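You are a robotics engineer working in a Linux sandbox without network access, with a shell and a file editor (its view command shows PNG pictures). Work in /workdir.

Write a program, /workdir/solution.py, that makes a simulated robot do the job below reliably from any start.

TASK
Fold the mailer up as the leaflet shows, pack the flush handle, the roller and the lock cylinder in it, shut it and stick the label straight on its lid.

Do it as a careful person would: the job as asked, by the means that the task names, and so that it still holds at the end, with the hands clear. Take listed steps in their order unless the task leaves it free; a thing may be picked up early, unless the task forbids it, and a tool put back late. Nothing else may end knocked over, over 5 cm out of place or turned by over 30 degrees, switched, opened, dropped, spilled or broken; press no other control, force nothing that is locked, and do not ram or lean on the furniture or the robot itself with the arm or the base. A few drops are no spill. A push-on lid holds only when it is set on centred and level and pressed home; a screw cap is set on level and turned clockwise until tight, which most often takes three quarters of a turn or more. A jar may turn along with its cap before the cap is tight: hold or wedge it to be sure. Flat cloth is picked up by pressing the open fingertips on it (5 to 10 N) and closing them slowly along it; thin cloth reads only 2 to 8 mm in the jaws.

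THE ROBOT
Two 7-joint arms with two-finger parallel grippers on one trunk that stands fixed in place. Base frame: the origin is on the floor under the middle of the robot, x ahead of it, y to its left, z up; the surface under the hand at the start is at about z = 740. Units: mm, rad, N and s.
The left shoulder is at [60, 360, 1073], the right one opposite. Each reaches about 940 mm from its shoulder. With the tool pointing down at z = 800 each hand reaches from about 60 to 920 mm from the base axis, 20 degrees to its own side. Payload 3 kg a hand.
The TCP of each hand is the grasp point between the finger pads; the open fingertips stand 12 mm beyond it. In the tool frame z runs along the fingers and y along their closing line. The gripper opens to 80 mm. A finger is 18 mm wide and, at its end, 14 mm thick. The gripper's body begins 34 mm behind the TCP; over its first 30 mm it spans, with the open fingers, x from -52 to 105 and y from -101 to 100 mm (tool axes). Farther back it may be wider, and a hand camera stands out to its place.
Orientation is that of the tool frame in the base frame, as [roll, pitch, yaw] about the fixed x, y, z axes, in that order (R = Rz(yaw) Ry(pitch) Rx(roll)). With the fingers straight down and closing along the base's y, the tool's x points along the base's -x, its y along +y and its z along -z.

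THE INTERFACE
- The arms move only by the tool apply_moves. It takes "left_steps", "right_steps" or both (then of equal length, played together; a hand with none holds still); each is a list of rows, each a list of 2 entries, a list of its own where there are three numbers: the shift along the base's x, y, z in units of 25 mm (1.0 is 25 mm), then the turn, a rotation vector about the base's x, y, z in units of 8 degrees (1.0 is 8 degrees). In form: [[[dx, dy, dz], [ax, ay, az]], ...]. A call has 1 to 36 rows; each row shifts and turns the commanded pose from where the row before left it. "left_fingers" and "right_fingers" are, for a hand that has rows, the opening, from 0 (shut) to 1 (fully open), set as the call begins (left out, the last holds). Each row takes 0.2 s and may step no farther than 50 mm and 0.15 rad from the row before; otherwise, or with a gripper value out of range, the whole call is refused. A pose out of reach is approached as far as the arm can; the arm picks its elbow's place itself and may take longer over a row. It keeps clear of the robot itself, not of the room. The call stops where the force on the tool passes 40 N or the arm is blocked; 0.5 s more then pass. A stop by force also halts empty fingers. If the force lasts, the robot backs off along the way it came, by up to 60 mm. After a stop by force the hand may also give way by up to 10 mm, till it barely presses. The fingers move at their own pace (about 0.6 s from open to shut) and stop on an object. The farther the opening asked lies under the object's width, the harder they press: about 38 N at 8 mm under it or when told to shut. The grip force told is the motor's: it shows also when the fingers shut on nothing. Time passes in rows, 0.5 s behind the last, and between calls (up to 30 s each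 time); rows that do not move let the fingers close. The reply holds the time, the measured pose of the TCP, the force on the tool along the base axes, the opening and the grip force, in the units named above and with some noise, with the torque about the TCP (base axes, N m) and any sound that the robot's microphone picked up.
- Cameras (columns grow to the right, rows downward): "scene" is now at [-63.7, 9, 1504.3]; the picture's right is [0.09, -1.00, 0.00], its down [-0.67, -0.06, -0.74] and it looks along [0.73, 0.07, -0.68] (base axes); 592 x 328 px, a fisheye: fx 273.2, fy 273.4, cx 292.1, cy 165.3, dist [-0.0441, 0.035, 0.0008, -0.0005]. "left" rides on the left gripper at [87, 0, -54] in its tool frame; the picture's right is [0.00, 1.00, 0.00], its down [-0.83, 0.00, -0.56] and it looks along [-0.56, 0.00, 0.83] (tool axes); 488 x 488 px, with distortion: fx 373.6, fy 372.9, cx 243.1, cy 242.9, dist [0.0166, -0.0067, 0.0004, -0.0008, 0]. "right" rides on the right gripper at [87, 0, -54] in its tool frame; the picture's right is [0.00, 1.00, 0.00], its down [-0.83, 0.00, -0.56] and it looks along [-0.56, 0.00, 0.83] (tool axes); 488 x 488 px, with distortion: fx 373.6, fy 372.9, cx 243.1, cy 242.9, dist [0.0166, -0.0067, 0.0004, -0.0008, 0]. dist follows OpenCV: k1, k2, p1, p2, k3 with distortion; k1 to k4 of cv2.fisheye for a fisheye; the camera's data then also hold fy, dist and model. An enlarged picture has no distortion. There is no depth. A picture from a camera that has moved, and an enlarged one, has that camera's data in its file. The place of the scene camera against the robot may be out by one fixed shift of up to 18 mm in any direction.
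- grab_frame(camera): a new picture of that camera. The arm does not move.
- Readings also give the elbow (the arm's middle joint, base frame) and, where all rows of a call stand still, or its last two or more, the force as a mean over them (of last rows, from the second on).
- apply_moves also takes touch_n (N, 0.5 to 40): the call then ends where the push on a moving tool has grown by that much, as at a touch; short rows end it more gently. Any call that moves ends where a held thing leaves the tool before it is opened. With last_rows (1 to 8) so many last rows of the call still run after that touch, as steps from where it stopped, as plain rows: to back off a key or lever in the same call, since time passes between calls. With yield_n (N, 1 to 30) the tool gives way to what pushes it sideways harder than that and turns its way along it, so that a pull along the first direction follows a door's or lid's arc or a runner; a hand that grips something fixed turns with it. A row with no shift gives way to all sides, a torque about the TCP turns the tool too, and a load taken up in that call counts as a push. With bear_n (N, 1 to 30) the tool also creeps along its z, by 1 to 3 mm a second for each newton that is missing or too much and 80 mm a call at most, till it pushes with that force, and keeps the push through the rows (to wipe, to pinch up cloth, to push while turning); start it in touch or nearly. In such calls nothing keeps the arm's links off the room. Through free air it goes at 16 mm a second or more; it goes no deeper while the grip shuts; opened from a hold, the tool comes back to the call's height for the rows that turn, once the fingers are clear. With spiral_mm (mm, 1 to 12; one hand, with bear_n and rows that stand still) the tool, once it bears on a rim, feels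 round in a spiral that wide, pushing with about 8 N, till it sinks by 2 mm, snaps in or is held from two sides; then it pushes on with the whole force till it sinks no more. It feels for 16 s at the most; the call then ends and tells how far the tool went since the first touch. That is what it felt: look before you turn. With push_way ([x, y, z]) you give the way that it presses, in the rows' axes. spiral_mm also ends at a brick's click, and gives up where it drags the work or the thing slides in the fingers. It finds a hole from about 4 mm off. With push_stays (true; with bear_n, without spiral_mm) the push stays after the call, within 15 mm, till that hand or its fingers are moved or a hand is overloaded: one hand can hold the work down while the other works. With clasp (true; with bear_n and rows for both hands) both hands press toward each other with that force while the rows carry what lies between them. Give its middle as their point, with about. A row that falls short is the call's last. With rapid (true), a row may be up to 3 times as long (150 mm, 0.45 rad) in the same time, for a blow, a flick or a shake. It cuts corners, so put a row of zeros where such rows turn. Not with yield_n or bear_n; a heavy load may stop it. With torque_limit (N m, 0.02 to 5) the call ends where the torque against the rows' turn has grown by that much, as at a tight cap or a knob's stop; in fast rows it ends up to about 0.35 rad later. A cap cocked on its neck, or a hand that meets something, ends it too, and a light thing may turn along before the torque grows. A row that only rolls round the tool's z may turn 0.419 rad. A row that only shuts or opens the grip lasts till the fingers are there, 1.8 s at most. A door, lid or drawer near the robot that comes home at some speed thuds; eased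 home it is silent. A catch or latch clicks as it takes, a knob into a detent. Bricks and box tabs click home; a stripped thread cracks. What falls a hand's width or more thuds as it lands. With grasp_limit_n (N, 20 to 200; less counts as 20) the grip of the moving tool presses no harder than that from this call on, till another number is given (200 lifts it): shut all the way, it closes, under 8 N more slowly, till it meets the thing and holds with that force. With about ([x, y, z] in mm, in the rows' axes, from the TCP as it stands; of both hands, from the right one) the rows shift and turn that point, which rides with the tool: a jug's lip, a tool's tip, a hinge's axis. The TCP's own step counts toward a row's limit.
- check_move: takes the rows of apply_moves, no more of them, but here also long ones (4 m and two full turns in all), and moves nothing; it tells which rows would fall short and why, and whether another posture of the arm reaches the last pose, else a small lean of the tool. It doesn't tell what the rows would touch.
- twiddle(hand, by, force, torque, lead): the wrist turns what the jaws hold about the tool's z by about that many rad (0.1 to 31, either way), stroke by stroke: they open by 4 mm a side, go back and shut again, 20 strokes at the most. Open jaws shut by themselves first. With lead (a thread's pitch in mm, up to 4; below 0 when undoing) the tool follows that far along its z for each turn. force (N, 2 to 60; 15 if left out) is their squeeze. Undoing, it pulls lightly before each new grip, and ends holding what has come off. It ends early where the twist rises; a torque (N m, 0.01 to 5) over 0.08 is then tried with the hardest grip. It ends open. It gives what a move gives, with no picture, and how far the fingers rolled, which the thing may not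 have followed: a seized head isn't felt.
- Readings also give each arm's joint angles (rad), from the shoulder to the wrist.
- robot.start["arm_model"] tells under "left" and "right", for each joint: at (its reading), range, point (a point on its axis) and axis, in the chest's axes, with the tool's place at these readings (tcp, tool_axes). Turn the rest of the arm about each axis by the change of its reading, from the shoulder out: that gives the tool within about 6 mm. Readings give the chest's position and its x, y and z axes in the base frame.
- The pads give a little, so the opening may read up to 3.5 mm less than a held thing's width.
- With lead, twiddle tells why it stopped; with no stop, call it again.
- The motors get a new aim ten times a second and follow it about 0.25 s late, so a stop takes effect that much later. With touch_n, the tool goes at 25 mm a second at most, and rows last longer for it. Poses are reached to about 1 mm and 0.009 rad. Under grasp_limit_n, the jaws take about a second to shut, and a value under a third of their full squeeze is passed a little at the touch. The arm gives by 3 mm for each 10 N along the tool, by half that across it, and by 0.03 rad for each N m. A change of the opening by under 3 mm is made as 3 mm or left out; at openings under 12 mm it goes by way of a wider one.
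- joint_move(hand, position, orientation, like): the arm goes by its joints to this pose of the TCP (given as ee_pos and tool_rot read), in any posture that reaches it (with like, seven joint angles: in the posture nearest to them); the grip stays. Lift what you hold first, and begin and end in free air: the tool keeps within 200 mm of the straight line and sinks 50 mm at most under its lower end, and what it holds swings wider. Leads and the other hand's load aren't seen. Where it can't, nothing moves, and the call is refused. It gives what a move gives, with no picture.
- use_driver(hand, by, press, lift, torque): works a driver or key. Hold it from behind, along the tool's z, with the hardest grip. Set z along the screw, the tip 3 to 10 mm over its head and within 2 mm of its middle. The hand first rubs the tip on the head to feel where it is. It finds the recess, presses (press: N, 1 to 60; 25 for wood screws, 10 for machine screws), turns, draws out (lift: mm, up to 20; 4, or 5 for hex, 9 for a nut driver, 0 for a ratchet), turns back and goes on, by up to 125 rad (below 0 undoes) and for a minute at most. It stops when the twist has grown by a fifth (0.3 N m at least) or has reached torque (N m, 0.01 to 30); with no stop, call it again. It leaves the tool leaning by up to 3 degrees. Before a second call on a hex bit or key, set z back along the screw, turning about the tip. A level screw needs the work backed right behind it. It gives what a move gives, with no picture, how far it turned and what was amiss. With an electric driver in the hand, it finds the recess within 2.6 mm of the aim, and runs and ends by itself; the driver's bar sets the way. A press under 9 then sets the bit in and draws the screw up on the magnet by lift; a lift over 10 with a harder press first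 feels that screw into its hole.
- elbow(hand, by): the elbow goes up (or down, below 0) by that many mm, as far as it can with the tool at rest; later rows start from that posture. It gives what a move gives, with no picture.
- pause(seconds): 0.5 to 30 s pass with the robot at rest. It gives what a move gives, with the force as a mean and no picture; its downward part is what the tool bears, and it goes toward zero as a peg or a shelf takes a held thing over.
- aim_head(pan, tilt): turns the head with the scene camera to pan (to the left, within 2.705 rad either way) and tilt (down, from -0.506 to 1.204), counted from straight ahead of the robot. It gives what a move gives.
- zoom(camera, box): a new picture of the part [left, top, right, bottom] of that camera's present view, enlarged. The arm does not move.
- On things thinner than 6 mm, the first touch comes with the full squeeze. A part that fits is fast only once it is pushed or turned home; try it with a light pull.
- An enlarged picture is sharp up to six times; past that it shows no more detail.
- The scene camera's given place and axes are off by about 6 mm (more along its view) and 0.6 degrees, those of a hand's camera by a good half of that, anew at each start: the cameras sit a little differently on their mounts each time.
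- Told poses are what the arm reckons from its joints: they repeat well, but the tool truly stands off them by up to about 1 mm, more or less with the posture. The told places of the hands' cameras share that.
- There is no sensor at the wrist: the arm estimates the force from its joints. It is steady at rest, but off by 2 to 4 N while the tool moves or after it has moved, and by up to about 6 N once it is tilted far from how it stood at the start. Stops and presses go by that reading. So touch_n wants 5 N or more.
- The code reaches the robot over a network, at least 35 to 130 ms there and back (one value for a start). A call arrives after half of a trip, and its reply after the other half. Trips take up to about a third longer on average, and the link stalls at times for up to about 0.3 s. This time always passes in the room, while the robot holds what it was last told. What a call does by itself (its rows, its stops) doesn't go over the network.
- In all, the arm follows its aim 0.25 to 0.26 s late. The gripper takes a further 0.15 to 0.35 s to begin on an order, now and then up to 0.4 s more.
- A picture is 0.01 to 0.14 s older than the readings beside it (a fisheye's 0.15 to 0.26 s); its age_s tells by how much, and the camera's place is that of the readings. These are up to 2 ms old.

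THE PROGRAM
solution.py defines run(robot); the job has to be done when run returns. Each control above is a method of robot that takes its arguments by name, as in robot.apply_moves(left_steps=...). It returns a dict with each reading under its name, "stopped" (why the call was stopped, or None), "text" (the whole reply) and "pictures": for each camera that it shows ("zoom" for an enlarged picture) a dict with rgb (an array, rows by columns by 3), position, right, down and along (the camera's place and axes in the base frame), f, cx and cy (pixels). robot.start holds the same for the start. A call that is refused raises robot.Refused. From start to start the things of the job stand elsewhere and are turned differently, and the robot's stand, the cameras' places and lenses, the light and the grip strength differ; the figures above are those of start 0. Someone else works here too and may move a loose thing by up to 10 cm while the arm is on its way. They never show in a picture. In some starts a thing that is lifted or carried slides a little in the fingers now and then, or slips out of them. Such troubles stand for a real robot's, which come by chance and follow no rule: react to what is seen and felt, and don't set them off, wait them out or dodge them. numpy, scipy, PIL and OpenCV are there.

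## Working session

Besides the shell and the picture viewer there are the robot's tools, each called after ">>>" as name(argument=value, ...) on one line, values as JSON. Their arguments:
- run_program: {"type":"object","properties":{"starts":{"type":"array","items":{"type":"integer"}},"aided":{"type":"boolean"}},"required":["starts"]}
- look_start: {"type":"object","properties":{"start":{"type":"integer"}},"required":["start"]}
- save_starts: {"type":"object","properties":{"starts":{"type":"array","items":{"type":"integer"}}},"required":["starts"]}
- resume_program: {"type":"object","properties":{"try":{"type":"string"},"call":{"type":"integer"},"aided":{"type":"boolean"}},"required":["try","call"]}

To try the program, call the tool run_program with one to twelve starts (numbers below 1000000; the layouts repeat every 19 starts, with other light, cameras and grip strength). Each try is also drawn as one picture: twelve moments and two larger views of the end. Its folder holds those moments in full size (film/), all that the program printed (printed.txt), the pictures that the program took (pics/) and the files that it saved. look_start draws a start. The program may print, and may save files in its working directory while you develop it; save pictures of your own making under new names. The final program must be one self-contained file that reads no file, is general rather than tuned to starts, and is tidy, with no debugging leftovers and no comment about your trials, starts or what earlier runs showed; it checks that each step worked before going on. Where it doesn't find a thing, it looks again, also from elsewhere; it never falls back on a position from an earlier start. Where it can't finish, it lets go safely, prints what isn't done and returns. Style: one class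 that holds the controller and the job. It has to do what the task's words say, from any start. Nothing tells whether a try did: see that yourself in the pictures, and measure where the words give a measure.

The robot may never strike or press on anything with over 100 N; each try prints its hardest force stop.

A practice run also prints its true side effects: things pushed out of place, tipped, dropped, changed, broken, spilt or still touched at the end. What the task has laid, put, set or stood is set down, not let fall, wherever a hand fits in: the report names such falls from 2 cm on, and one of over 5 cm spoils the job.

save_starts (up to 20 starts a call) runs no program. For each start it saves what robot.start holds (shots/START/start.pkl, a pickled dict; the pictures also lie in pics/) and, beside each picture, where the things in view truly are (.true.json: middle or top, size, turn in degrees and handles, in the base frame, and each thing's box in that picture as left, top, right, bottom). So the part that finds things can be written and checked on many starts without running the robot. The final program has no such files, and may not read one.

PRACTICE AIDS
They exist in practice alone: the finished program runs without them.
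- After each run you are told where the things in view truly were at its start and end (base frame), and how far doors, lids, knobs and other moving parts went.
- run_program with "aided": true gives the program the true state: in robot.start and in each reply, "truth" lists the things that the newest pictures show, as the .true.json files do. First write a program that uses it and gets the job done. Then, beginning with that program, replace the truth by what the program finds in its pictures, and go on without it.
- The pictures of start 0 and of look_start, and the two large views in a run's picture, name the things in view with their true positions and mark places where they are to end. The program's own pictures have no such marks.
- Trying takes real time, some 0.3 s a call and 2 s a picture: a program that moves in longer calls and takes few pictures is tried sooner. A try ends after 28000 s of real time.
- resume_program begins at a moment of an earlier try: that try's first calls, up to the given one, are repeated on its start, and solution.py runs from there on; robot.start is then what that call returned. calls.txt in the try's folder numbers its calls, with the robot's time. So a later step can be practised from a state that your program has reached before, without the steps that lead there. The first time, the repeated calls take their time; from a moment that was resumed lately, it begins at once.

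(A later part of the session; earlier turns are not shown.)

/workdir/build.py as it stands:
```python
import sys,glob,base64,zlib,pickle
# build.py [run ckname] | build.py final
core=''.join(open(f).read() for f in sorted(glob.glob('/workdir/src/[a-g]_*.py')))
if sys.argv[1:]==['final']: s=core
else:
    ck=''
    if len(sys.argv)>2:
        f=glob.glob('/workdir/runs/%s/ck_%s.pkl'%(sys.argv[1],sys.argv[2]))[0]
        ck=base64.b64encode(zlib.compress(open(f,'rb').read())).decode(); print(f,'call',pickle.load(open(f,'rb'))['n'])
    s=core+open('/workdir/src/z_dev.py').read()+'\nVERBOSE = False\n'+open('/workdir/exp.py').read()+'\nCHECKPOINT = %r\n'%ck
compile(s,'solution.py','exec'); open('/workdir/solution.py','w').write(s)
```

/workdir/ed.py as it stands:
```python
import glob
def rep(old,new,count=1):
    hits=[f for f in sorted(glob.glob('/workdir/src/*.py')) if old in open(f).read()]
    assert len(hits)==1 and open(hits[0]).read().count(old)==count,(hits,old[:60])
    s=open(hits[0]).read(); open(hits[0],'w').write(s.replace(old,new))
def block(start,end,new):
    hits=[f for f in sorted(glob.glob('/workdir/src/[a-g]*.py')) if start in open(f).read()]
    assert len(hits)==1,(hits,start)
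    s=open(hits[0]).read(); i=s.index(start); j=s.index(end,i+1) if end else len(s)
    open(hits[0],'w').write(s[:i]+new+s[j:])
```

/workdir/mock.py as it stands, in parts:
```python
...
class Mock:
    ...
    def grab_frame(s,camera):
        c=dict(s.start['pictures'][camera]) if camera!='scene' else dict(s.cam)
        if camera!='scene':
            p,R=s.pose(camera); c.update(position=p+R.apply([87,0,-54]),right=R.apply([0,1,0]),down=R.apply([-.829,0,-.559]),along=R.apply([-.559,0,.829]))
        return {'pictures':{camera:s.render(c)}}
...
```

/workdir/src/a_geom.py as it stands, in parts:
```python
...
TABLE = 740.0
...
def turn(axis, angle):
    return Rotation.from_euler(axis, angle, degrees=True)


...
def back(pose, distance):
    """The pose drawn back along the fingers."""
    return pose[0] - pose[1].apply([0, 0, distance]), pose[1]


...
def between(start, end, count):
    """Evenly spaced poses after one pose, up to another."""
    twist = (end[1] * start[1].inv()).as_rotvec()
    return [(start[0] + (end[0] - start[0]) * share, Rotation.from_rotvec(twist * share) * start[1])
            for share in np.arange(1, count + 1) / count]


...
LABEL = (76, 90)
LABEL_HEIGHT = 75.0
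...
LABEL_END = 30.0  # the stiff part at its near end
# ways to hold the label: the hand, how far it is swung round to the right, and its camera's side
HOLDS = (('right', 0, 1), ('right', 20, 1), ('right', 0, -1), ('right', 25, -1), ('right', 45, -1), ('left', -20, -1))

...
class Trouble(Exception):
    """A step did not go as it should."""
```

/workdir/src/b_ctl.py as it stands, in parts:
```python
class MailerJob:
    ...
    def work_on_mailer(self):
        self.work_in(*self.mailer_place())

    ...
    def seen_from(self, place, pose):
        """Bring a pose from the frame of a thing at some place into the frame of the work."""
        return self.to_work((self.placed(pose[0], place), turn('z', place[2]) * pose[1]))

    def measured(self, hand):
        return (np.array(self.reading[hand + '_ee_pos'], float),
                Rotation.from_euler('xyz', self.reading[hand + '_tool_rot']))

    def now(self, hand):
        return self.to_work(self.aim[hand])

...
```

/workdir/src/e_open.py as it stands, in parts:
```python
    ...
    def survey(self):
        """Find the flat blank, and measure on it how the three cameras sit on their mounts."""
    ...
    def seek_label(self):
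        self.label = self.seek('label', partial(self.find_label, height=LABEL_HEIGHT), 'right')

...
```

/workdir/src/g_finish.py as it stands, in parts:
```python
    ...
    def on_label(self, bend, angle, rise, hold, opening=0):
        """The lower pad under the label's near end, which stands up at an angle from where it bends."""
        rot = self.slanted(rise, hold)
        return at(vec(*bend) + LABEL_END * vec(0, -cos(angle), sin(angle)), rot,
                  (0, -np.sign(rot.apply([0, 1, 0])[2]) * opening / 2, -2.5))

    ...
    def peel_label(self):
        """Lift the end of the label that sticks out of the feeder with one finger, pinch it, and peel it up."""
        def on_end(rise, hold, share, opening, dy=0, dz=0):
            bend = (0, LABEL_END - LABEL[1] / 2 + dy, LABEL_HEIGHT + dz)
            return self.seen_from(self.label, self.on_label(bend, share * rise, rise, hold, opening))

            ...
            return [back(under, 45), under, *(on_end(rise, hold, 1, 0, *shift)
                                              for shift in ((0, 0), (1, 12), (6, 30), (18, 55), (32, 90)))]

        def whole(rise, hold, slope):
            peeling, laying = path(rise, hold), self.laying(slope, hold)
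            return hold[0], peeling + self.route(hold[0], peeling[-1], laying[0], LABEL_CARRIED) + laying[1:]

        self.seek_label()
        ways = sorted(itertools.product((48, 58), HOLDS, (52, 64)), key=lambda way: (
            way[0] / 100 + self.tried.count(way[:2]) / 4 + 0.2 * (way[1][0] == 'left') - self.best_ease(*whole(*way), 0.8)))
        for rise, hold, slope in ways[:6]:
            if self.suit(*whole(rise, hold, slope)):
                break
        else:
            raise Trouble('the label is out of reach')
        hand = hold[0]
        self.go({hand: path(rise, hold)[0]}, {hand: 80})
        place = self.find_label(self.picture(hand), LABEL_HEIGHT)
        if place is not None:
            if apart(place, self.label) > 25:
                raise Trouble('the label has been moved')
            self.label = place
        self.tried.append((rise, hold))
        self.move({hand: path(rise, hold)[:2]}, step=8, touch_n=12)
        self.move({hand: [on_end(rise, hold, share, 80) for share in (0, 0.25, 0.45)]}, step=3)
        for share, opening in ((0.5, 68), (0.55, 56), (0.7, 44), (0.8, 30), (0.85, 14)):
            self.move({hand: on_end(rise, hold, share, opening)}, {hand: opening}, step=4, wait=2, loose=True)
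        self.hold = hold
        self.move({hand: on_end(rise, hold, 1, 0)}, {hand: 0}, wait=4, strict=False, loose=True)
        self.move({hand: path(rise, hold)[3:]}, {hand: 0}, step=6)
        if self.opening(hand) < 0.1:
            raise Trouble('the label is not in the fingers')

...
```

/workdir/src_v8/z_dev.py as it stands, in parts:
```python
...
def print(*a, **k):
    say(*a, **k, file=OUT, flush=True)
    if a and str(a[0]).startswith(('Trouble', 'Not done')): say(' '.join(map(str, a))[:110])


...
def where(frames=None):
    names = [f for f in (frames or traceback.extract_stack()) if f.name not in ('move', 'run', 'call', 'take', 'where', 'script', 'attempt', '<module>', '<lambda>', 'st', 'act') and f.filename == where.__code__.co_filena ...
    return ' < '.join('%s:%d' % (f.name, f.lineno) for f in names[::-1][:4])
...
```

```bash
cd /workdir && cat > p2.py <<'E'
from ed import *
block("        def on_end(rise, hold, share, opening, dy=0, dz=0):","        def whole(rise, hold, slope):",'''        def on_end(rise, hold, angle, opening, dy=0, dz=0):
            bend = (0, LABEL_END - LABEL[1] / 2 + dy, LABEL_HEIGHT + dz)
            return self.seen_from(self.label, self.on_label(bend, angle, rise, hold, opening))

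        def path(rise, hold):
            under = on_end(rise, hold, 0, 80, -4, -10)
            return [back(under, 45), under, *(on_end(rise, hold, rise, 0, *shift)
                                              for shift in ((0, 0), (1, 12), (6, 30), (18, 55), (32, 90)))]

''')
block("        self.move({hand: [on_end(rise, hold, share, 80)","        self.move({hand: path(rise, hold)[3:]}",'''        self.move({hand: [on_end(rise, hold, angle, 80) for angle in np.linspace(0, rise - 10, 6)]}, step=3)
        for opening in (68, 56, 44, 30, 14):
            self.move({hand: on_end(rise, hold, rise - 10, opening)}, {hand: opening}, step=4, wait=2,
                      strict=False, loose=True)
        self.hold = hold
        self.move({hand: on_end(rise, hold, rise, 0)}, {hand: 0}, wait=4, strict=False, loose=True)
''')
rep("itertools.product((48, 58), HOLDS","itertools.product(RISES, HOLDS")
rep("HOLDS = (('right', 0, 1)","RISES = (48, 58)\nHOLDS = (('right', 0, 1)")
E
python3 p2.py; cat > exp.py <<'E'
RISES = (68,)
HOLDS = HOLDS[:5]
def script(j):
    j.survey(); j.seek_label()
    j.state.update(x=441., y=-27., yaw=-90.); j.work_on_mailer()
    j.unmoved = lambda: True
    mv = j.move
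    def move(*a, **k):
        ok = mv(*a, **k)
        if 'peel_label' in where()[:12]:
            j.robot.grab_frame(camera='right'); t = j.robot.fresh.get('label')
            print('    L', t and (t['centre'], t['tilt'], t['foot_top_z']), j.reading['right_force'], j.opening('right'))
        return ok
    j.move = move
    try:
        j.peel_label(); print('hold', j.hold)
    except Trouble as t: print('Trouble', t)
E
python3 build.py
```

```text
(no output)
```

>>> run_program(starts=[3800,3819,3838,3803,3822,3841], aided=true)

```text
start 3800: the program ran to its end; ended at 60 s after 44 calls; force stops 0; side effects: sp label is still touched; picture: runs/112_start3800/film.png
truly, at the start (base frame, mm): mailer middle [426.0, -71.0, 741.0], turned -112.0 degrees; flush handle middle [552.0, 188.0, 748.0], turned 176.0 degrees; mailer inside top [429.0, -72.0, 743.0], turned -112.0 degrees; roller middle [304.0, 232.0, 748.0], turned -121.0 degrees; lock cylinder middle [402.0, 248.0, 747.0], turned -85.0 degrees; label middle [359.0, -407.0, 815.0], turned -96.0 degrees; mailer right lid wing middle [541.0, -244.0, 741.0], turned to 0.0 degrees (shut 90.0, open 0.0); mailer right back ear middle [457.0, -223.0, 741.0], turned to 0.0 degrees (shut 90.0, open 0.0); mailer lid middle [584.0, -134.0, 741.0], turned to -0.0 degrees (shut 90.0, open 0.0); mailer tuck flap middle [659.0, -163.0, 741.0], turned to -0.0 degrees (shut 90.0, open 0.0); label feeder middle [397.0, -411.0, 777.0], turned -96.0 degrees; mailer back wall middle [506.0, -103.0, 741.0], turned to -0.0 degrees (shut 90.0, open 0.0); mailer left inner wall middle [500.0, 118.0, 741.0], turned to 0.0 degrees (shut 90.0, open 0.0); mailer right outer wall middle [375.0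, -199.0, 741.0], turned to 0.0 degrees (shut 90.0, open 0.0); mailer right wall top middle [363.0, -230.0, 741.0], turned to 0.0 degrees (shut 90.0, open 0.0); mailer right inner wall middle [351.0, -260.0, 741.0], turned to 0.0 degrees (shut 90.0, open 0.0)
truly, at the end (base frame, mm): mailer middle [426.0, -71.0, 741.0], turned -112.0 degrees; flush handle middle [552.0, 188.0, 748.0], turned 176.0 degrees; mailer inside top [429.0, -72.0, 743.0], turned -112.0 degrees; roller middle [304.0, 232.0, 748.0], turned -121.0 degrees; lock cylinder middle [402.0, 248.0, 747.0], turned -85.0 degrees; label middle [380.0, -410.0, 891.0], turned -96.0 degrees; label feeder middle [397.0, -411.0, 777.0], turned -96.0 degrees; mailer right inner wall middle [351.0, -260.0, 741.0], turned to 0.0 degrees (shut 90.0, open 0.0); mailer right wall top middle [363.0, -230.0, 741.0], turned to 0.0 degrees (shut 90.0, open 0.0); folded blue work t-shirt middle [458.0, 580.0, 769.0], turned -89.0 degrees; mailer right back ear middle [457.0, -223.0, 741.0], turned to 0.0 degrees (shut 90.0, open 0.0); mailer right outer wall middle [375.0, -199.0, 741.0], turned to 0.0 degrees (shut 90.0, open 0.0); louvre slat middle [371.0, -645.0, 764.0], turned -90.0 degrees; louvre slat middle [341.0, -645.0, 764.0], turned -90.0 degrees; louvre slat middle [401.0, -645.0, 764.0], turned -90.0 degrees; louvre slat middle [311.0, -645.0, 764.0], turned -90.0 degrees
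truly, parts that move: mailer right lid wing turns from 90 (shut) to 0 (open) degrees: 0 at the start, 0 to 0 on the way, 0 at the end; mailer right back ear turns from 90 (shut) to 0 (open) degrees: 0 at the start, 0 to 0 on the way, 0 at the end; mailer lid turns from 90 (shut) to 0 (open) degrees: -0 at the start, -0 to -0 on the way, -0 at the end; mailer tuck flap turns from 90 (shut) to 0 (open) degrees: -0 at the start, -0 to -0 on the way, -0 at the end; mailer back wall turns from 90 (shut) to 0 (open) degrees: -0 at the start, -0 to -0 on the way, -0 at the end; mailer left inner wall turns from 90 (shut) to 0 (open) degrees: 0 at the start, 0 to 0 on the way, 0 at the end; mailer right outer wall turns from 90 (shut) to 0 (open) degrees: 0 at the start, 0 to 0 on the way, 0 at the end; mailer right wall top turns from 90 (shut) to 0 (open) degrees: 0 at the start, 0 to 0 on the way, 0 at the end

start 3819: the program ran to its end; ended at 62 s after 44 calls; force stops 0; side effects: sp label is still touched; picture: runs/112_start3819/film.png
truly, at the start (base frame, mm): mailer middle [426.0, -71.0, 741.0], turned -112.0 degrees; flush handle middle [552.0, 188.0, 748.0], turned 176.0 degrees; mailer inside top [429.0, -72.0, 743.0], turned -112.0 degrees; roller middle [304.0, 232.0, 748.0], turned -121.0 degrees; lock cylinder middle [402.0, 248.0, 747.0], turned -85.0 degrees; label middle [359.0, -407.0, 815.0], turned -96.0 degrees; mailer left inner wall middle [500.0, 118.0, 741.0], turned to 0.0 degrees (shut 90.0, open 0.0); mailer right back ear middle [457.0, -223.0, 741.0], turned to 0.0 degrees (shut 90.0, open 0.0); mailer right lid wing middle [541.0, -244.0, 741.0], turned to 0.0 degrees (shut 90.0, open 0.0); mailer left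 wall top middle [488.0, 88.0, 741.0], turned to 0.0 degrees (shut 90.0, open 0.0); mailer back wall middle [506.0, -103.0, 741.0], turned to -0.0 degrees (shut 90.0, open 0.0); mailer lid middle [584.0, -134.0, 741.0], turned to -0.0 degrees (shut 90.0, open 0.0); mailer right outer wall middle [375.0, -199.0, 741.0], turned to 0.0 degrees (shut 90.0, open 0.0); mailer right wall top middle [363.0, -230.0, 741.0], turned to 0.0 degrees (shut 90.0, open 0.0); mailer left outer wall middle [476.0, 57.0, 741.0], turned to 0.0 degrees (shut 90.0, open 0.0); mailer right inner wall middle [351.0, -260.0, 741.0], turned to 0.0 degrees (shut 90.0, open 0.0)
truly, at the end (base frame, mm): mailer middle [426.0, -71.0, 741.0], turned -112.0 degrees; flush handle middle [552.0, 188.0, 748.0], turned 176.0 degrees; mailer inside top [429.0, -72.0, 743.0], turned -112.0 degrees; roller middle [304.0, 232.0, 748.0], turned -121.0 degrees; lock cylinder middle [402.0, 248.0, 747.0], turned -85.0 degrees; label middle [379.0, -409.0, 891.0], turned -96.0 degrees; label feeder middle [397.0, -411.0, 777.0], turned -96.0 degrees; mailer right inner wall middle [351.0, -260.0, 741.0], turned to 0.0 degrees (shut 90.0, open 0.0); mailer right wall top middle [363.0, -230.0, 741.0], turned to 0.0 degrees (shut 90.0, open 0.0); folded blue work t-shirt middle [458.0, 580.0, 769.0], turned -89.0 degrees; mailer right back ear middle [457.0, -223.0, 741.0], turned to 0.0 degrees (shut 90.0, open 0.0); mailer right outer wall middle [375.0, -199.0, 741.0], turned to 0.0 degrees (shut 90.0, open 0.0); louvre slat middle [371.0, -645.0, 764.0], turned -90.0 degrees; louvre slat middle [341.0, -645.0, 764.0], turned -90.0 degrees; louvre slat middle [401.0, -645.0, 764.0], turned -90.0 degrees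; louvre slat middle [311.0, -645.0, 764.0], turned -90.0 degrees
truly, parts that move: mailer left inner wall turns from 90 (shut) to 0 (open) degrees: 0 at the start, 0 to 0 on the way, 0 at the end; mailer right back ear turns from 90 (shut) to 0 (open) degrees: 0 at the start, 0 to 0 on the way, 0 at the end; mailer right lid wing turns from 90 (shut) to 0 (open) degrees: 0 at the start, 0 to 0 on the way, 0 at the end; mailer left wall top turns from 90 (shut) to 0 (open) degrees: 0 at the start, 0 to 0 on the way, 0 at the end; mailer back wall turns from 90 (shut) to 0 (open) degrees: -0 at the start, -0 to -0 on the way, -0 at the end; mailer lid turns from 90 (shut) to 0 (open) degrees: -0 at the start, -0 to -0 on the way, -0 at the end; mailer right outer wall turns from 90 (shut) to 0 (open) degrees: 0 at the start, 0 to 0 on the way, 0 at the end; mailer right wall top turns from 90 (shut) to 0 (open) degrees: 0 at the start, 0 to 0 on the way, 0 at the end

start 3838: the program ran to its end; ended at 46 s after 29 calls; force stops 1, the hardest at 40 N; side effects: sp label is still touched; picture: runs/112_start3838/film.png
truly, at the start (base frame, mm): mailer middle [426.0, -71.0, 741.0], turned -112.0 degrees; flush handle middle [552.0, 188.0, 748.0], turned 176.0 degrees; mailer inside top [429.0, -72.0, 743.0], turned -112.0 degrees; roller middle [304.0, 232.0, 748.0], turned -121.0 degrees; lock cylinder middle [402.0, 248.0, 747.0], turned -85.0 degrees; label middle [359.0, -407.0, 815.0], turned -96.0 degrees; mailer left inner wall middle [500.0, 118.0, 741.0], turned to 0.0 degrees (shut 90.0, open 0.0); mailer left wall top middle [488.0, 88.0, 741.0], turned to 0.0 degrees (shut 90.0, open 0.0); mailer left outer wall middle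 [476.0, 57.0, 741.0], turned to 0.0 degrees (shut 90.0, open 0.0); mailer left back ear middle [552.0, 19.0, 741.0], turned to 0.0 degrees (shut 90.0, open 0.0); mailer left front ear middle [394.0, 81.0, 741.0], turned to -0.0 degrees (shut 90.0, open 0.0); mailer tuck flap middle [659.0, -163.0, 741.0], turned to -0.0 degrees (shut 90.0, open 0.0); mailer right lid wing middle [541.0, -244.0, 741.0], turned to 0.0 degrees (shut 90.0, open 0.0); mailer lid middle [584.0, -134.0, 741.0], turned to -0.0 degrees (shut 90.0, open 0.0); mailer left lid wing middle [628.0, -24.0, 741.0], turned to 0.0 degrees (shut 90.0, open 0.0); leaflet middle [804.0, 3.0, 873.0], turned -88.0 degrees
truly, at the end (base frame, mm): mailer middle [426.0, -71.0, 741.0], turned -112.0 degrees; flush handle middle [552.0, 188.0, 748.0], turned 176.0 degrees; mailer inside top [429.0, -72.0, 743.0], turned -112.0 degrees; roller middle [304.0, 232.0, 748.0], turned -121.0 degrees; lock cylinder middle [402.0, 248.0, 747.0], turned -85.0 degrees; label middle [370.0, -408.0, 819.0], turned -97.0 degrees; label feeder middle [399.0, -411.0, 777.0], turned -97.0 degrees; mailer right inner wall middle [351.0, -260.0, 741.0], turned to 0.0 degrees (shut 90.0, open 0.0); mailer right wall top middle [363.0, -230.0, 741.0], turned to 0.0 degrees (shut 90.0, open 0.0); mailer right outer wall middle [375.0, -199.0, 741.0], turned to 0.0 degrees (shut 90.0, open 0.0); mailer right back ear middle [457.0, -223.0, 741.0], turned to 0.0 degrees (shut 90.0, open 0.0); louvre slat middle [371.0, -645.0, 764.0], turned -90.0 degrees; louvre slat middle [341.0, -645.0, 764.0], turned -90.0 degrees; louvre slat middle [401.0, -645.0, 764.0], turned -90.0 degrees; louvre slat middle [311.0, -645.0, 764.0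], turned -90.0 degrees; louvre slat middle [431.0, -645.0, 764.0], turned -90.0 degrees
truly, parts that move: mailer left inner wall turns from 90 (shut) to 0 (open) degrees: 0 at the start, 0 to 0 on the way, 0 at the end; mailer left wall top turns from 90 (shut) to 0 (open) degrees: 0 at the start, 0 to 0 on the way, 0 at the end; mailer left outer wall turns from 90 (shut) to 0 (open) degrees: 0 at the start, 0 to 0 on the way, 0 at the end; mailer left back ear turns from 90 (shut) to 0 (open) degrees: 0 at the start, 0 to 0 on the way, 0 at the end; mailer left front ear turns from 90 (shut) to 0 (open) degrees: -0 at the start, -0 to -0 on the way, -0 at the end; mailer tuck flap turns from 90 (shut) to 0 (open) degrees: -0 at the start, -0 to -0 on the way, -0 at the end; mailer right lid wing turns from 90 (shut) to 0 (open) degrees: 0 at the start, 0 to 0 on the way, 0 at the end; mailer lid turns from 90 (shut) to 0 (open) degrees: -0 at the start, -0 to -0 on the way, -0 at the end
Trouble stopped in row 16 (right hand): the force on the tool passed its limit at 40 N (the readings are from

start 3803: the program ran to its end; ended at 53 s after 43 calls; force stops 0; side effects: sp label is still touched; picture: runs/112_start3803/film.png
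truly, at the start (base frame, mm): mailer middle [476.0, -72.0, 741.0], turned 133.0 degrees; flush handle middle [442.0, 304.0, 748.0], turned -145.0 degrees; mailer inside top [473.0, -75.0, 743.0], turned 133.0 degrees; roller middle [336.0, 264.0, 748.0], turned 96.0 degrees; lock cylinder middle [551.0, 307.0, 747.0], turned -66.0 degrees; label middle [354.0, -407.0, 815.0], turned -86.0 degrees; mailer left outer wall middle [570.0, -174.0, 741.0], turned to -0.0 degrees (shut 90.0, open 0.0); mailer left front ear middle [626.0, -110.0, 741.0], turned to -0.0 degrees (shut 90.0, open 0.0); mailer left wall top middle [592.0, -198.0, 741.0], turned to 0.0 degrees (shut 90.0, open 0.0); mailer left inner wall middle [614.0, -221.0, 741.0], turned to 0.0 degrees (shut 90.0, open 0.0); mailer left back ear middle [502.0, -225.0, 741.0], turned to 0.0 degrees (shut 90.0, open 0.0); mailer front wall middle [539.0, -14.0, 741.0], turned to 0.0 degrees (shut 90.0, open 0.0); mailer back wall middle [413.0, -131.0, 741.0], turned to -0.0 degrees (shut 90.0, open 0.0); folded blue work t-shirt middle [508.0, 580.0, 769.0], turned -89.0 degrees; mailer left lid wing middle [431.0, -276.0, 741.0], turned to 0.0 degrees (shut 90.0, open 0.0); mailer right front ear middle [450.0, 81.0, 741.0], turned to -0.0 degrees (shut 90.0, open 0.0)
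truly, at the end (base frame, mm): mailer middle [476.0, -72.0, 741.0], turned 133.0 degrees; flush handle middle [442.0, 304.0, 748.0], turned -145.0 degrees; mailer inside top [473.0, -75.0, 743.0], turned 133.0 degrees; roller middle [336.0, 264.0, 748.0], turned 96.0 degrees; lock cylinder middle [551.0, 307.0, 747.0], turned -66.0 degrees; label middle [372.0, -406.0, 899.0], turned -86.0 degrees; label feeder middle [392.0, -405.0, 777.0], turned -86.0 degrees; mailer left lid wing middle [431.0, -276.0, 741.0], turned to 0.0 degrees (shut 90.0, open 0.0); mailer tuck flap middle [291.0, -243.0, 741.0], turned to -0.0 degrees (shut 90.0, open 0.0); folded blue work t-shirt middle [508.0, 580.0, 769.0], turned -89.0 degrees; mailer lid middle [351.0, -188.0, 741.0], turned to -0.0 degrees (shut 90.0, open 0.0); louvre slat middle [361.0, -645.0, 764.0], turned -90.0 degrees; louvre slat middle [331.0, -645.0, 764.0], turned -90.0 degrees; louvre slat middle [391.0, -645.0, 764.0], turned -90.0 degrees; folded blue work t-shirt middle [503.0, 582.0, 749.0], turned -91.0 degrees; mailer left back ear middle [502.0, -225.0, 741.0], turned to 0.0 degrees (shut 90.0, open 0.0)
truly, parts that move: mailer left outer wall turns from 90 (shut) to 0 (open) degrees: -0 at the start, -0 to -0 on the way, -0 at the end; mailer left front ear turns from 90 (shut) to 0 (open) degrees: -0 at the start, -0 to -0 on the way, -0 at the end; mailer left wall top turns from 90 (shut) to 0 (open) degrees: 0 at the start, 0 to 0 on the way, 0 at the end; mailer left inner wall turns from 90 (shut) to 0 (open) degrees: 0 at the start, 0 to 0 on the way, 0 at the end; mailer left back ear turns from 90 (shut) to 0 (open) degrees: 0 at the start, 0 to 0 on the way, 0 at the end; mailer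 front wall turns from 90 (shut) to 0 (open) degrees: 0 at the start, 0 to 0 on the way, 0 at the end; mailer back wall turns from 90 (shut) to 0 (open) degrees: -0 at the start, -0 to -0 on the way, -0 at the end; mailer left lid wing turns from 90 (shut) to 0 (open) degrees: 0 at the start, 0 to 0 on the way, 0 at the end

start 3822: the program ran to its end; ended at 40 s after 28 calls; force stops 1, the hardest at 40 N; side effects: sp label is still touched; picture: runs/112_start3822/film.png
truly, at the start (base frame, mm): mailer middle [476.0, -72.0, 741.0], turned 133.0 degrees; flush handle middle [442.0, 304.0, 748.0], turned -145.0 degrees; mailer inside top [473.0, -75.0, 743.0], turned 133.0 degrees; roller middle [336.0, 264.0, 748.0], turned 96.0 degrees; lock cylinder middle [551.0, 307.0, 747.0], turned -66.0 degrees; label middle [354.0, -407.0, 815.0], turned -86.0 degrees; mailer right front ear middle [450.0, 81.0, 741.0], turned to -0.0 degrees (shut 90.0, open 0.0); mailer left wall top middle [592.0, -198.0, 741.0], turned to 0.0 degrees (shut 90.0, open 0.0); mailer left inner wall middle [614.0, -221.0, 741.0], turned to 0.0 degrees (shut 90.0, open 0.0); mailer left outer wall middle [570.0, -174.0, 741.0], turned to -0.0 degrees (shut 90.0, open 0.0); mailer right wall top middle [360.0, 53.0, 741.0], turned to 0.0 degrees (shut 90.0, open 0.0); mailer front wall middle [539.0, -14.0, 741.0], turned to 0.0 degrees (shut 90.0, open 0.0); mailer right inner wall middle [338.0, 77.0, 741.0], turned to 0.0 degrees (shut 90.0, open 0.0); mailer right outer wall middle [382.0, 29.0, 741.0], turned to -0.0 degrees (shut 90.0, open 0.0); mailer left front ear middle [626.0, -110.0, 741.0], turned to -0.0 degrees (shut 90.0, open 0.0); mailer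 left back ear middle [502.0, -225.0, 741.0], turned to 0.0 degrees (shut 90.0, open 0.0)
truly, at the end (base frame, mm): mailer middle [476.0, -72.0, 741.0], turned 133.0 degrees; flush handle middle [442.0, 304.0, 748.0], turned -145.0 degrees; mailer inside top [473.0, -75.0, 743.0], turned 133.0 degrees; roller middle [336.0, 264.0, 748.0], turned 96.0 degrees; lock cylinder middle [551.0, 307.0, 747.0], turned -66.0 degrees; label middle [357.0, -407.0, 826.0], turned -86.0 degrees; label feeder middle [392.0, -405.0, 777.0], turned -86.0 degrees; mailer left lid wing middle [431.0, -276.0, 741.0], turned to 0.0 degrees (shut 90.0, open 0.0); mailer tuck flap middle [291.0, -243.0, 741.0], turned to -0.0 degrees (shut 90.0, open 0.0); mailer lid middle [351.0, -188.0, 741.0], turned to -0.0 degrees (shut 90.0, open 0.0); louvre slat middle [361.0, -645.0, 764.0], turned -90.0 degrees; louvre slat middle [331.0, -645.0, 764.0], turned -90.0 degrees; louvre slat middle [391.0, -645.0, 764.0], turned -90.0 degrees; mailer left back ear middle [502.0, -225.0, 741.0], turned to 0.0 degrees (shut 90.0, open 0.0); louvre slat middle [421.0, -645.0, 764.0], turned -90.0 degrees; louvre slat middle [451.0, -645.0, 764.0], turned -90.0 degrees
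truly, parts that move: mailer right front ear turns from 90 (shut) to 0 (open) degrees: -0 at the start, -0 to -0 on the way, -0 at the end; mailer left wall top turns from 90 (shut) to 0 (open) degrees: 0 at the start, 0 to 0 on the way, 0 at the end; mailer left inner wall turns from 90 (shut) to 0 (open) degrees: 0 at the start, 0 to 0 on the way, 0 at the end; mailer left outer wall turns from 90 (shut) to 0 (open) degrees: -0 at the start, -0 to -0 on the way, -0 at the end; mailer right wall top turns from 90 (shut) to 0 (open) degrees: 0 at the start, 0 to 0 on the way, 0 at the end; mailer front wall turns from 90 (shut) to 0 (open) degrees: 0 at the start, 0 to 0 on the way, 0 at the end; mailer right inner wall turns from 90 (shut) to 0 (open) degrees: 0 at the start, 0 to 0 on the way, 0 at the end; mailer right outer wall turns from 90 (shut) to 0 (open) degrees: -0 at the start, -0 to -0 on the way, -0 at the end
Trouble stopped in row 16 (right hand): the force on the tool passed its limit at 40 N (the readings are from

start 3841: the program ran to its end; ended at 57 s after 43 calls; force stops 0; side effects: sp label is still touched; picture: runs/112_start3841/film.png
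truly, at the start (base frame, mm): mailer middle [476.0, -72.0, 741.0], turned 133.0 degrees; flush handle middle [442.0, 304.0, 748.0], turned -145.0 degrees; mailer inside top [473.0, -75.0, 743.0], turned 133.0 degrees; roller middle [336.0, 264.0, 748.0], turned 96.0 degrees; lock cylinder middle [551.0, 307.0, 747.0], turned -66.0 degrees; label middle [354.0, -407.0, 815.0], turned -86.0 degrees; mailer left outer wall middle [570.0, -174.0, 741.0], turned to -0.0 degrees (shut 90.0, open 0.0); mailer left wall top middle [592.0, -198.0, 741.0], turned to 0.0 degrees (shut 90.0, open 0.0); mailer left inner wall middle [614.0, -221.0, 741.0], turned to 0.0 degrees (shut 90.0, open 0.0); mailer left back ear middle [502.0, -225.0, 741.0], turned to 0.0 degrees (shut 90.0, open 0.0); mailer left front ear middle [626.0, -110.0, 741.0], turned to -0.0 degrees (shut 90.0, open 0.0); mailer left lid wing middle [431.0, -276.0, 741.0], turned to 0.0 degrees (shut 90.0, open 0.0); mailer back wall middle [413.0, -131.0, 741.0], turned to -0.0 degrees (shut 90.0, open 0.0); mailer front wall middle [539.0, -14.0, 741.0], turned to 0.0 degrees (shut 90.0, open 0.0); mailer right front ear middle [450.0, 81.0, 741.0], turned to -0.0 degrees (shut 90.0, open 0.0); mailer lid middle [351.0, -188.0, 741.0], turned to -0.0 degrees (shut 90.0, open 0.0)
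truly, at the end (base frame, mm): mailer middle [476.0, -72.0, 741.0], turned 133.0 degrees; flush handle middle [442.0, 304.0, 748.0], turned -145.0 degrees; mailer inside top [473.0, -75.0, 743.0], turned 133.0 degrees; roller middle [336.0, 264.0, 748.0], turned 96.0 degrees; lock cylinder middle [551.0, 307.0, 747.0], turned -66.0 degrees; label middle [375.0, -406.0, 892.0], turned -86.0 degrees; label feeder middle [392.0, -405.0, 777.0], turned -86.0 degrees; mailer left lid wing middle [431.0, -276.0, 741.0], turned to 0.0 degrees (shut 90.0, open 0.0); mailer tuck flap middle [291.0, -243.0, 741.0], turned to -0.0 degrees (shut 90.0, open 0.0); folded blue work t-shirt middle [508.0, 580.0, 769.0], turned -89.0 degrees; mailer lid middle [351.0, -188.0, 741.0], turned to -0.0 degrees (shut 90.0, open 0.0); louvre slat middle [361.0, -645.0, 764.0], turned -90.0 degrees; folded blue work t-shirt middle [503.0, 582.0, 749.0], turned -91.0 degrees; louvre slat middle [331.0, -645.0, 764.0], turned -90.0 degrees; louvre slat middle [391.0, -645.0, 764.0], turned -90.0 degrees; mailer left back ear middle [502.0, -225.0, 741.0], turned to 0.0 degrees (shut 90.0, open 0.0)
truly, parts that move: mailer left outer wall turns from 90 (shut) to 0 (open) degrees: -0 at the start, -0 to -0 on the way, -0 at the end; mailer left wall top turns from 90 (shut) to 0 (open) degrees: 0 at the start, 0 to 0 on the way, 0 at the end; mailer left inner wall turns from 90 (shut) to 0 (open) degrees: 0 at the start, 0 to 0 on the way, 0 at the end; mailer left back ear turns from 90 (shut) to 0 (open) degrees: 0 at the start, 0 to 0 on the way, 0 at the end; mailer left front ear turns from 90 (shut) to 0 (open) degrees: -0 at the start, -0 to -0 on the way, -0 at the end; mailer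 left lid wing turns from 90 (shut) to 0 (open) degrees: 0 at the start, 0 to 0 on the way, 0 at the end; mailer back wall turns from 90 (shut) to 0 (open) degrees: -0 at the start, -0 to -0 on the way, -0 at the end; mailer front wall turns from 90 (shut) to 0 (open) degrees: 0 at the start, 0 to 0 on the way, 0 at the end
```

```bash
cd /workdir && for s in 3800 3819 3838 3803 3822 3841; do echo == $s; grep -E "label|L |STOP" runs/112_start$s/log.txt | cut -c1-150 | tail -12; done; cp runs/112_start3838/pics/$(ls runs/112_start3838/pics | grep right.png | tail -1) v.png; ls runs/112_start3838/pics runs/112_start3800/pics | grep png | tr '\n' ' '
```

```text
== 3800
  [22] label 75.0 [ 362.6 -404.2  264. ] ([359.0, -407.0, 815.0], -96.0, 0, 'rel 16') mine -6.0
  [24] suit right 0.63 True [ 336. -432.  848.] suit:2118 < peel_label:1893
  [26] label 75.0 [ 359.  -408.9  263.7] ([359.0, -407.0, 815.0], -96.0, 0, 'rel 16') mine -6.3
    L ([359.0, -407.0, 815.0], 0, [814.0, 816.0]) [0.5, -1.3, 0.4] 80.0
    L ([366.0, -408.0, 828.0], 0, [815.0, 842.0]) [1.8, -0.7, 0.0] 80.0
    L ([366.0, -408.0, 828.0], 0, [815.0, 842.0]) [2.2, -1.6, 1.0] 68.0
    L ([366.0, -408.0, 828.0], 0, [815.0, 842.0]) [3.6, -0.9, 1.1] 56.1
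    L ([366.0, -408.0, 829.0], 0, [815.0, 842.0]) [2.2, -0.5, 1.1] 44.1
    L ([366.0, -408.0, 828.0], 0, [815.0, 842.0]) [0.5, 0.2, 2.5] 30.0
    L ([366.0, -408.0, 828.0], 0, [815.0, 841.0]) [3.2, -1.2, 1.9] 14.1
    L ([368.0, -408.0, 830.0], 1, [815.0, 844.0]) [1.5, -0.9, 2.1] 0.4
    L ([380.0, -410.0, 891.0], 71, [848.0, 934.0]) [0.9, -1.4, 2.8] 0.4
== 3819
  [22] label 75.0 [ 360.4 -403.9  263.6] ([359.0, -407.0, 815.0], -96.0, 0, 'rel 16') mine -6.4
  [24] suit right 0.56 True [ 334. -431.  848.] suit:2118 < peel_label:1893
  [26] label 75.0 [ 357.9 -408.6  263.8] ([359.0, -407.0, 815.0], -96.0, 0, 'rel 16') mine -6.2
    L ([359.0, -407.0, 815.0], 0, [814.0, 816.0]) [-0.3, 2.4, -2.4] 80.0
    L ([366.0, -408.0, 828.0], 0, [815.0, 841.0]) [0.5, -0.2, -1.6] 80.0
    L ([366.0, -408.0, 828.0], 0, [815.0, 841.0]) [1.0, -0.2, -2.8] 68.1
    L ([365.0, -408.0, 828.0], 0, [815.0, 841.0]) [1.2, 0.5, -2.4] 55.9
    L ([366.0, -408.0, 828.0], 0, [815.0, 841.0]) [1.9, 2.3, -2.1] 43.9
    L ([366.0, -408.0, 828.0], 0, [815.0, 841.0]) [-0.5, 0.1, -2.8] 29.9
    L ([366.0, -408.0, 828.0], 0, [815.0, 841.0]) [0.9, 2.0, -1.5] 14.0
    L ([368.0, -408.0, 829.0], 1, [815.0, 844.0]) [3.2, 2.2, 0.6] 0.5
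    L ([379.0, -409.0, 891.0], 71, [848.0, 934.0]) [-1.3, 2.2, -2.7] 0.5
== 3838
  [20] label 75.0 [ 361.  -404.6  263.7] ([359.0, -407.0, 815.0], -96.0, 0, 'rel 16') mine 15.0
  [22] label 75.0 [ 361.2 -404.8  264.2] ([359.0, -407.0, 815.0], -96.0, 0, 'rel 16') mine -5.8
  [24] suit right 0.62 True [ 335. -432.  848.] suit:2118 < peel_label:1893
  [26] label 75.0 [ 359.  -409.3  263.8] ([359.0, -407.0, 815.0], -96.0, 0, 'rel 16') mine -6.2
    L ([359.0, -407.0, 815.0], 0, [814.0, 816.0]) [3.5, 1.5, -0.2] 79.9
  [29] STOP stopped in row 16 (right hand): the force on the tool passed its limit at 40 N (the readin @ peel_label:1906
== 3803
  [20] label 75.0 [ 354.1 -405.5  274.1] ([354.0, -407.0, 815.0], -86.0, 0, 'rel 141') mine 141.3
  [22] label 75.0 [ 353.8 -405.7  274.1] ([354.0, -407.0, 815.0], -86.0, 0, 'rel 141') mine 4.1
  [25] label 75.0 [ 353.8 -407.2  274.2] ([354.0, -407.0, 815.0], -86.0, 0, 'rel 141') mine 4.2
    L ([354.0, -407.0, 815.0], 0, [814.0, 816.0]) [0.9, -0.9, 4.0] 80.2
    L ([359.0, -407.0, 832.0], 26, [815.0, 849.0]) [-0.1, 0.0, 2.0] 80.2
    L ([359.0, -407.0, 832.0], 26, [815.0, 849.0]) [0.6, 0.4, 2.0] 68.0
    L ([359.0, -407.0, 832.0], 27, [815.0, 850.0]) [2.2, -0.8, 1.8] 55.9
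    L ([359.0, -407.0, 832.0], 27, [815.0, 850.0]) [1.9, 0.2, 1.8] 44.1
    L ([359.0, -407.0, 832.0], 27, [815.0, 849.0]) [2.2, -0.8, 3.0] 30.0
    L ([359.0, -407.0, 832.0], 27, [815.0, 849.0]) [1.2, 0.0, 1.2] 14.1
    L ([359.0, -407.0, 833.0], 16, [815.0, 852.0]) [0.5, 0.1, 1.3] 0.4
    L ([372.0, -406.0, 899.0], 71, [856.0, 942.0]) [1.3, 0.9, 0.0] 0.4
== 3822
  [20] label 75.0 [ 354.6 -404.5  273.5] ([354.0, -407.0, 815.0], -86.0, 0, 'rel 141') mine 140.7
  [22] label 75.0 [ 354.7 -404.6  274.1] ([354.0, -407.0, 815.0], -86.0, 0, 'rel 141') mine 4.1
  [25] label 75.0 [ 355.  -407.6  274.1] ([354.0, -407.0, 815.0], -86.0, 0, 'rel 141') mine 4.1
    L ([354.0, -407.0, 815.0], 0, [814.0, 816.0]) [-1.8, -1.8, 0.8] 80.0
  [28] STOP stopped in row 16 (right hand): the force on the tool passed its limit at 40 N (the readin @ peel_label:1906
== 3841
  [20] label 75.0 [ 354.7 -404.7  273.9] ([354.0, -407.0, 815.0], -86.0, 0, 'rel 141') mine 141.3
  [22] label 75.0 [ 354.8 -405.2  274.1] ([354.0, -407.0, 815.0], -86.0, 0, 'rel 141') mine 4.1
  [25] label 75.0 [ 355.  -406.6  274. ] ([354.0, -407.0, 815.0], -86.0, 0, 'rel 141') mine 4.0
    L ([354.0, -407.0, 815.0], 0, [814.0, 816.0]) [-1.4, 0.3, 2.5] 80.0
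    L ([361.0, -407.0, 828.0], 0, [815.0, 841.0]) [-1.9, -0.7, 0.0] 80.0
    L ([361.0, -407.0, 828.0], 0, [815.0, 842.0]) [0.2, 0.6, 0.7] 68.0
    L ([361.0, -407.0, 828.0], 0, [815.0, 841.0]) [-0.4, 1.4, 0.1] 56.0
    L ([361.0, -407.0, 828.0], 0, [815.0, 841.0]) [-1.9, 1.1, 0.6] 44.0
    L ([361.0, -407.0, 828.0], 0, [815.0, 841.0]) [-2.0, -0.5, 0.4] 30.0
    L ([361.0, -407.0, 828.0], 0, [815.0, 842.0]) [-0.7, 1.1, 1.8] 14.0
    L ([363.0, -407.0, 829.0], 0, [815.0, 843.0]) [0.4, 0.5, 1.3] 0.4
    L ([375.0, -406.0, 892.0], 70, [849.0, 934.0]) [-2.6, 0.3, -1.1] 0.4
000_left.png 000_right.png 000_scene.png 003_scene.png 006_left.png 010_left.png 015_right.png 018_right.png 021_zoom.png 022_zoom.png 023_zoom.png 025_zoom.png 030_right.png 033_right.png 035_right.png 038_right.png 040_right.png 042_right.png 044_right.png 047_right.png 049_right.png 052_right.png 000_left.png 000_right.png 000_scene.png 003_scene.png 006_left.png 010_left.png 015_right.png 018_right.png 021_zoom.png 022_zoom.png 023_zoom.png 025_zoom.png 030_right.png 033_right.png 
```

```bash
cd /workdir && cat > exp.py <<'E'
RISES = (68,)
HOLDS = HOLDS[:5]
def script(j):
    j.survey(); j.seek_label()
    j.state.update(x=441., y=-27., yaw=-90.); j.work_on_mailer()
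    j.unmoved = lambda: True
    mv = j.move
    def show():
        j.robot.grab_frame(camera='right'); t = j.robot.fresh.get('label')
        p, R = j.measured('right'); s = np.sign(R.apply([0, 1, 0])[2])
        spot = turn('z', -j.label[2]).apply(p + R.apply([0, -s * 40, -2.5]) - (*j.label[:2], TABLE))
        print('    L', spot, t and (t['centre'], t['tilt'], t['foot_top_z']), j.reading['right_force'], j.opening('right'))
    def move(*a, **k):
        if 'peel_label' in where()[:12] and k.get('step') == 3:
            P = [j.now('right')] + a[0]['right']
            for A, B in zip(P, P[1:]):
                for q in between(A, B, 2):
                    mv({'right': q}, step=3); show()
            raise Trouble('enough')
        return mv(*a, **k)
    j.move = move
    try:
        j.peel_label(); print('hold', j.hold)
    except Trouble as t: print('Trouble', t)
E
python3 build.py
```

```text
(no output)
```

>>> run_program(starts=[3838,3822], aided=true)

```text
start 3838: the program ran to its end; ended at 55 s after 51 calls; force stops 0; side effects: sp label is still touched; picture: runs/113_start3838/film.png
truly, at the start (base frame, mm): mailer middle [426.0, -71.0, 741.0], turned -112.0 degrees; flush handle middle [552.0, 188.0, 748.0], turned 176.0 degrees; mailer inside top [429.0, -72.0, 743.0], turned -112.0 degrees; roller middle [304.0, 232.0, 748.0], turned -121.0 degrees; lock cylinder middle [402.0, 248.0, 747.0], turned -85.0 degrees; label middle [359.0, -407.0, 815.0], turned -96.0 degrees; mailer left inner wall middle [500.0, 118.0, 741.0], turned to 0.0 degrees (shut 90.0, open 0.0); mailer left wall top middle [488.0, 88.0, 741.0], turned to 0.0 degrees (shut 90.0, open 0.0); mailer left outer wall middle [476.0, 57.0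, 741.0], turned to 0.0 degrees (shut 90.0, open 0.0); mailer left back ear middle [552.0, 19.0, 741.0], turned to 0.0 degrees (shut 90.0, open 0.0); mailer left front ear middle [394.0, 81.0, 741.0], turned to -0.0 degrees (shut 90.0, open 0.0); mailer tuck flap middle [659.0, -163.0, 741.0], turned to -0.0 degrees (shut 90.0, open 0.0); mailer right lid wing middle [541.0, -244.0, 741.0], turned to 0.0 degrees (shut 90.0, open 0.0); mailer lid middle [584.0, -134.0, 741.0], turned to -0.0 degrees (shut 90.0, open 0.0); mailer left lid wing middle [628.0, -24.0, 741.0], turned to 0.0 degrees (shut 90.0, open 0.0); leaflet middle [804.0, 3.0, 873.0], turned -88.0 degrees
truly, at the end (base frame, mm): mailer middle [426.0, -71.0, 741.0], turned -112.0 degrees; flush handle middle [552.0, 188.0, 748.0], turned 176.0 degrees; mailer inside top [429.0, -72.0, 743.0], turned -112.0 degrees; roller middle [304.0, 232.0, 748.0], turned -121.0 degrees; lock cylinder middle [402.0, 248.0, 747.0], turned -85.0 degrees; label middle [366.0, -408.0, 828.0], turned -96.0 degrees; label feeder middle [397.0, -411.0, 777.0], turned -96.0 degrees; mailer right inner wall middle [351.0, -260.0, 741.0], turned to 0.0 degrees (shut 90.0, open 0.0); mailer right wall top middle [363.0, -230.0, 741.0], turned to 0.0 degrees (shut 90.0, open 0.0); mailer right back ear middle [457.0, -223.0, 741.0], turned to 0.0 degrees (shut 90.0, open 0.0); mailer right outer wall middle [375.0, -199.0, 741.0], turned to 0.0 degrees (shut 90.0, open 0.0); louvre slat middle [371.0, -645.0, 764.0], turned -90.0 degrees; louvre slat middle [341.0, -645.0, 764.0], turned -90.0 degrees; louvre slat middle [401.0, -645.0, 764.0], turned -90.0 degrees; louvre slat middle [311.0, -645.0, 764.0], turned -90.0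 degrees; louvre slat middle [431.0, -645.0, 764.0], turned -90.0 degrees
truly, parts that move: mailer left inner wall turns from 90 (shut) to 0 (open) degrees: 0 at the start, 0 to 0 on the way, 0 at the end; mailer left wall top turns from 90 (shut) to 0 (open) degrees: 0 at the start, 0 to 0 on the way, 0 at the end; mailer left outer wall turns from 90 (shut) to 0 (open) degrees: 0 at the start, 0 to 0 on the way, 0 at the end; mailer left back ear turns from 90 (shut) to 0 (open) degrees: 0 at the start, 0 to 0 on the way, 0 at the end; mailer left front ear turns from 90 (shut) to 0 (open) degrees: -0 at the start, -0 to -0 on the way, -0 at the end; mailer tuck flap turns from 90 (shut) to 0 (open) degrees: -0 at the start, -0 to -0 on the way, -0 at the end; mailer right lid wing turns from 90 (shut) to 0 (open) degrees: 0 at the start, 0 to 0 on the way, 0 at the end; mailer lid turns from 90 (shut) to 0 (open) degrees: -0 at the start, -0 to -0 on the way, -0 at the end
Trouble enough

start 3822: the program ran to its end; ended at 49 s after 50 calls; force stops 0; side effects: sp label is still touched; picture: runs/113_start3822/film.png
truly, at the start (base frame, mm): mailer middle [476.0, -72.0, 741.0], turned 133.0 degrees; flush handle middle [442.0, 304.0, 748.0], turned -145.0 degrees; mailer inside top [473.0, -75.0, 743.0], turned 133.0 degrees; roller middle [336.0, 264.0, 748.0], turned 96.0 degrees; lock cylinder middle [551.0, 307.0, 747.0], turned -66.0 degrees; label middle [354.0, -407.0, 815.0], turned -86.0 degrees; mailer right front ear middle [450.0, 81.0, 741.0], turned to -0.0 degrees (shut 90.0, open 0.0); mailer left wall top middle [592.0, -198.0, 741.0], turned to 0.0 degrees (shut 90.0, open 0.0); mailer left inner wall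 middle [614.0, -221.0, 741.0], turned to 0.0 degrees (shut 90.0, open 0.0); mailer left outer wall middle [570.0, -174.0, 741.0], turned to -0.0 degrees (shut 90.0, open 0.0); mailer right wall top middle [360.0, 53.0, 741.0], turned to 0.0 degrees (shut 90.0, open 0.0); mailer front wall middle [539.0, -14.0, 741.0], turned to 0.0 degrees (shut 90.0, open 0.0); mailer right inner wall middle [338.0, 77.0, 741.0], turned to 0.0 degrees (shut 90.0, open 0.0); mailer right outer wall middle [382.0, 29.0, 741.0], turned to -0.0 degrees (shut 90.0, open 0.0); mailer left front ear middle [626.0, -110.0, 741.0], turned to -0.0 degrees (shut 90.0, open 0.0); mailer left back ear middle [502.0, -225.0, 741.0], turned to 0.0 degrees (shut 90.0, open 0.0)
truly, at the end (base frame, mm): mailer middle [476.0, -72.0, 741.0], turned 133.0 degrees; flush handle middle [442.0, 304.0, 748.0], turned -145.0 degrees; mailer inside top [473.0, -75.0, 743.0], turned 133.0 degrees; roller middle [336.0, 264.0, 748.0], turned 96.0 degrees; lock cylinder middle [551.0, 307.0, 747.0], turned -66.0 degrees; label middle [361.0, -407.0, 829.0], turned -86.0 degrees; label feeder middle [392.0, -405.0, 777.0], turned -86.0 degrees; mailer left lid wing middle [431.0, -276.0, 741.0], turned to 0.0 degrees (shut 90.0, open 0.0); mailer tuck flap middle [291.0, -243.0, 741.0], turned to -0.0 degrees (shut 90.0, open 0.0); mailer lid middle [351.0, -188.0, 741.0], turned to -0.0 degrees (shut 90.0, open 0.0); mailer left back ear middle [502.0, -225.0, 741.0], turned to 0.0 degrees (shut 90.0, open 0.0); louvre slat middle [361.0, -645.0, 764.0], turned -90.0 degrees; louvre slat middle [391.0, -645.0, 764.0], turned -90.0 degrees; louvre slat middle [331.0, -645.0, 764.0], turned -90.0 degrees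; louvre slat middle [421.0, -645.0, 764.0], turned -90.0 degrees; louvre slat middle [451.0, -645.0, 764.0], turned -90.0 degrees
truly, parts that move: mailer right front ear turns from 90 (shut) to 0 (open) degrees: -0 at the start, -0 to -0 on the way, -0 at the end; mailer left wall top turns from 90 (shut) to 0 (open) degrees: 0 at the start, 0 to 0 on the way, 0 at the end; mailer left inner wall turns from 90 (shut) to 0 (open) degrees: 0 at the start, 0 to 0 on the way, 0 at the end; mailer left outer wall turns from 90 (shut) to 0 (open) degrees: -0 at the start, -0 to -0 on the way, -0 at the end; mailer right wall top turns from 90 (shut) to 0 (open) degrees: 0 at the start, 0 to 0 on the way, 0 at the end; mailer front wall turns from 90 (shut) to 0 (open) degrees: 0 at the start, 0 to 0 on the way, 0 at the end; mailer right inner wall turns from 90 (shut) to 0 (open) degrees: 0 at the start, 0 to 0 on the way, 0 at the end; mailer right outer wall turns from 90 (shut) to 0 (open) degrees: -0 at the start, -0 to -0 on the way, -0 at the end
Trouble enough
```

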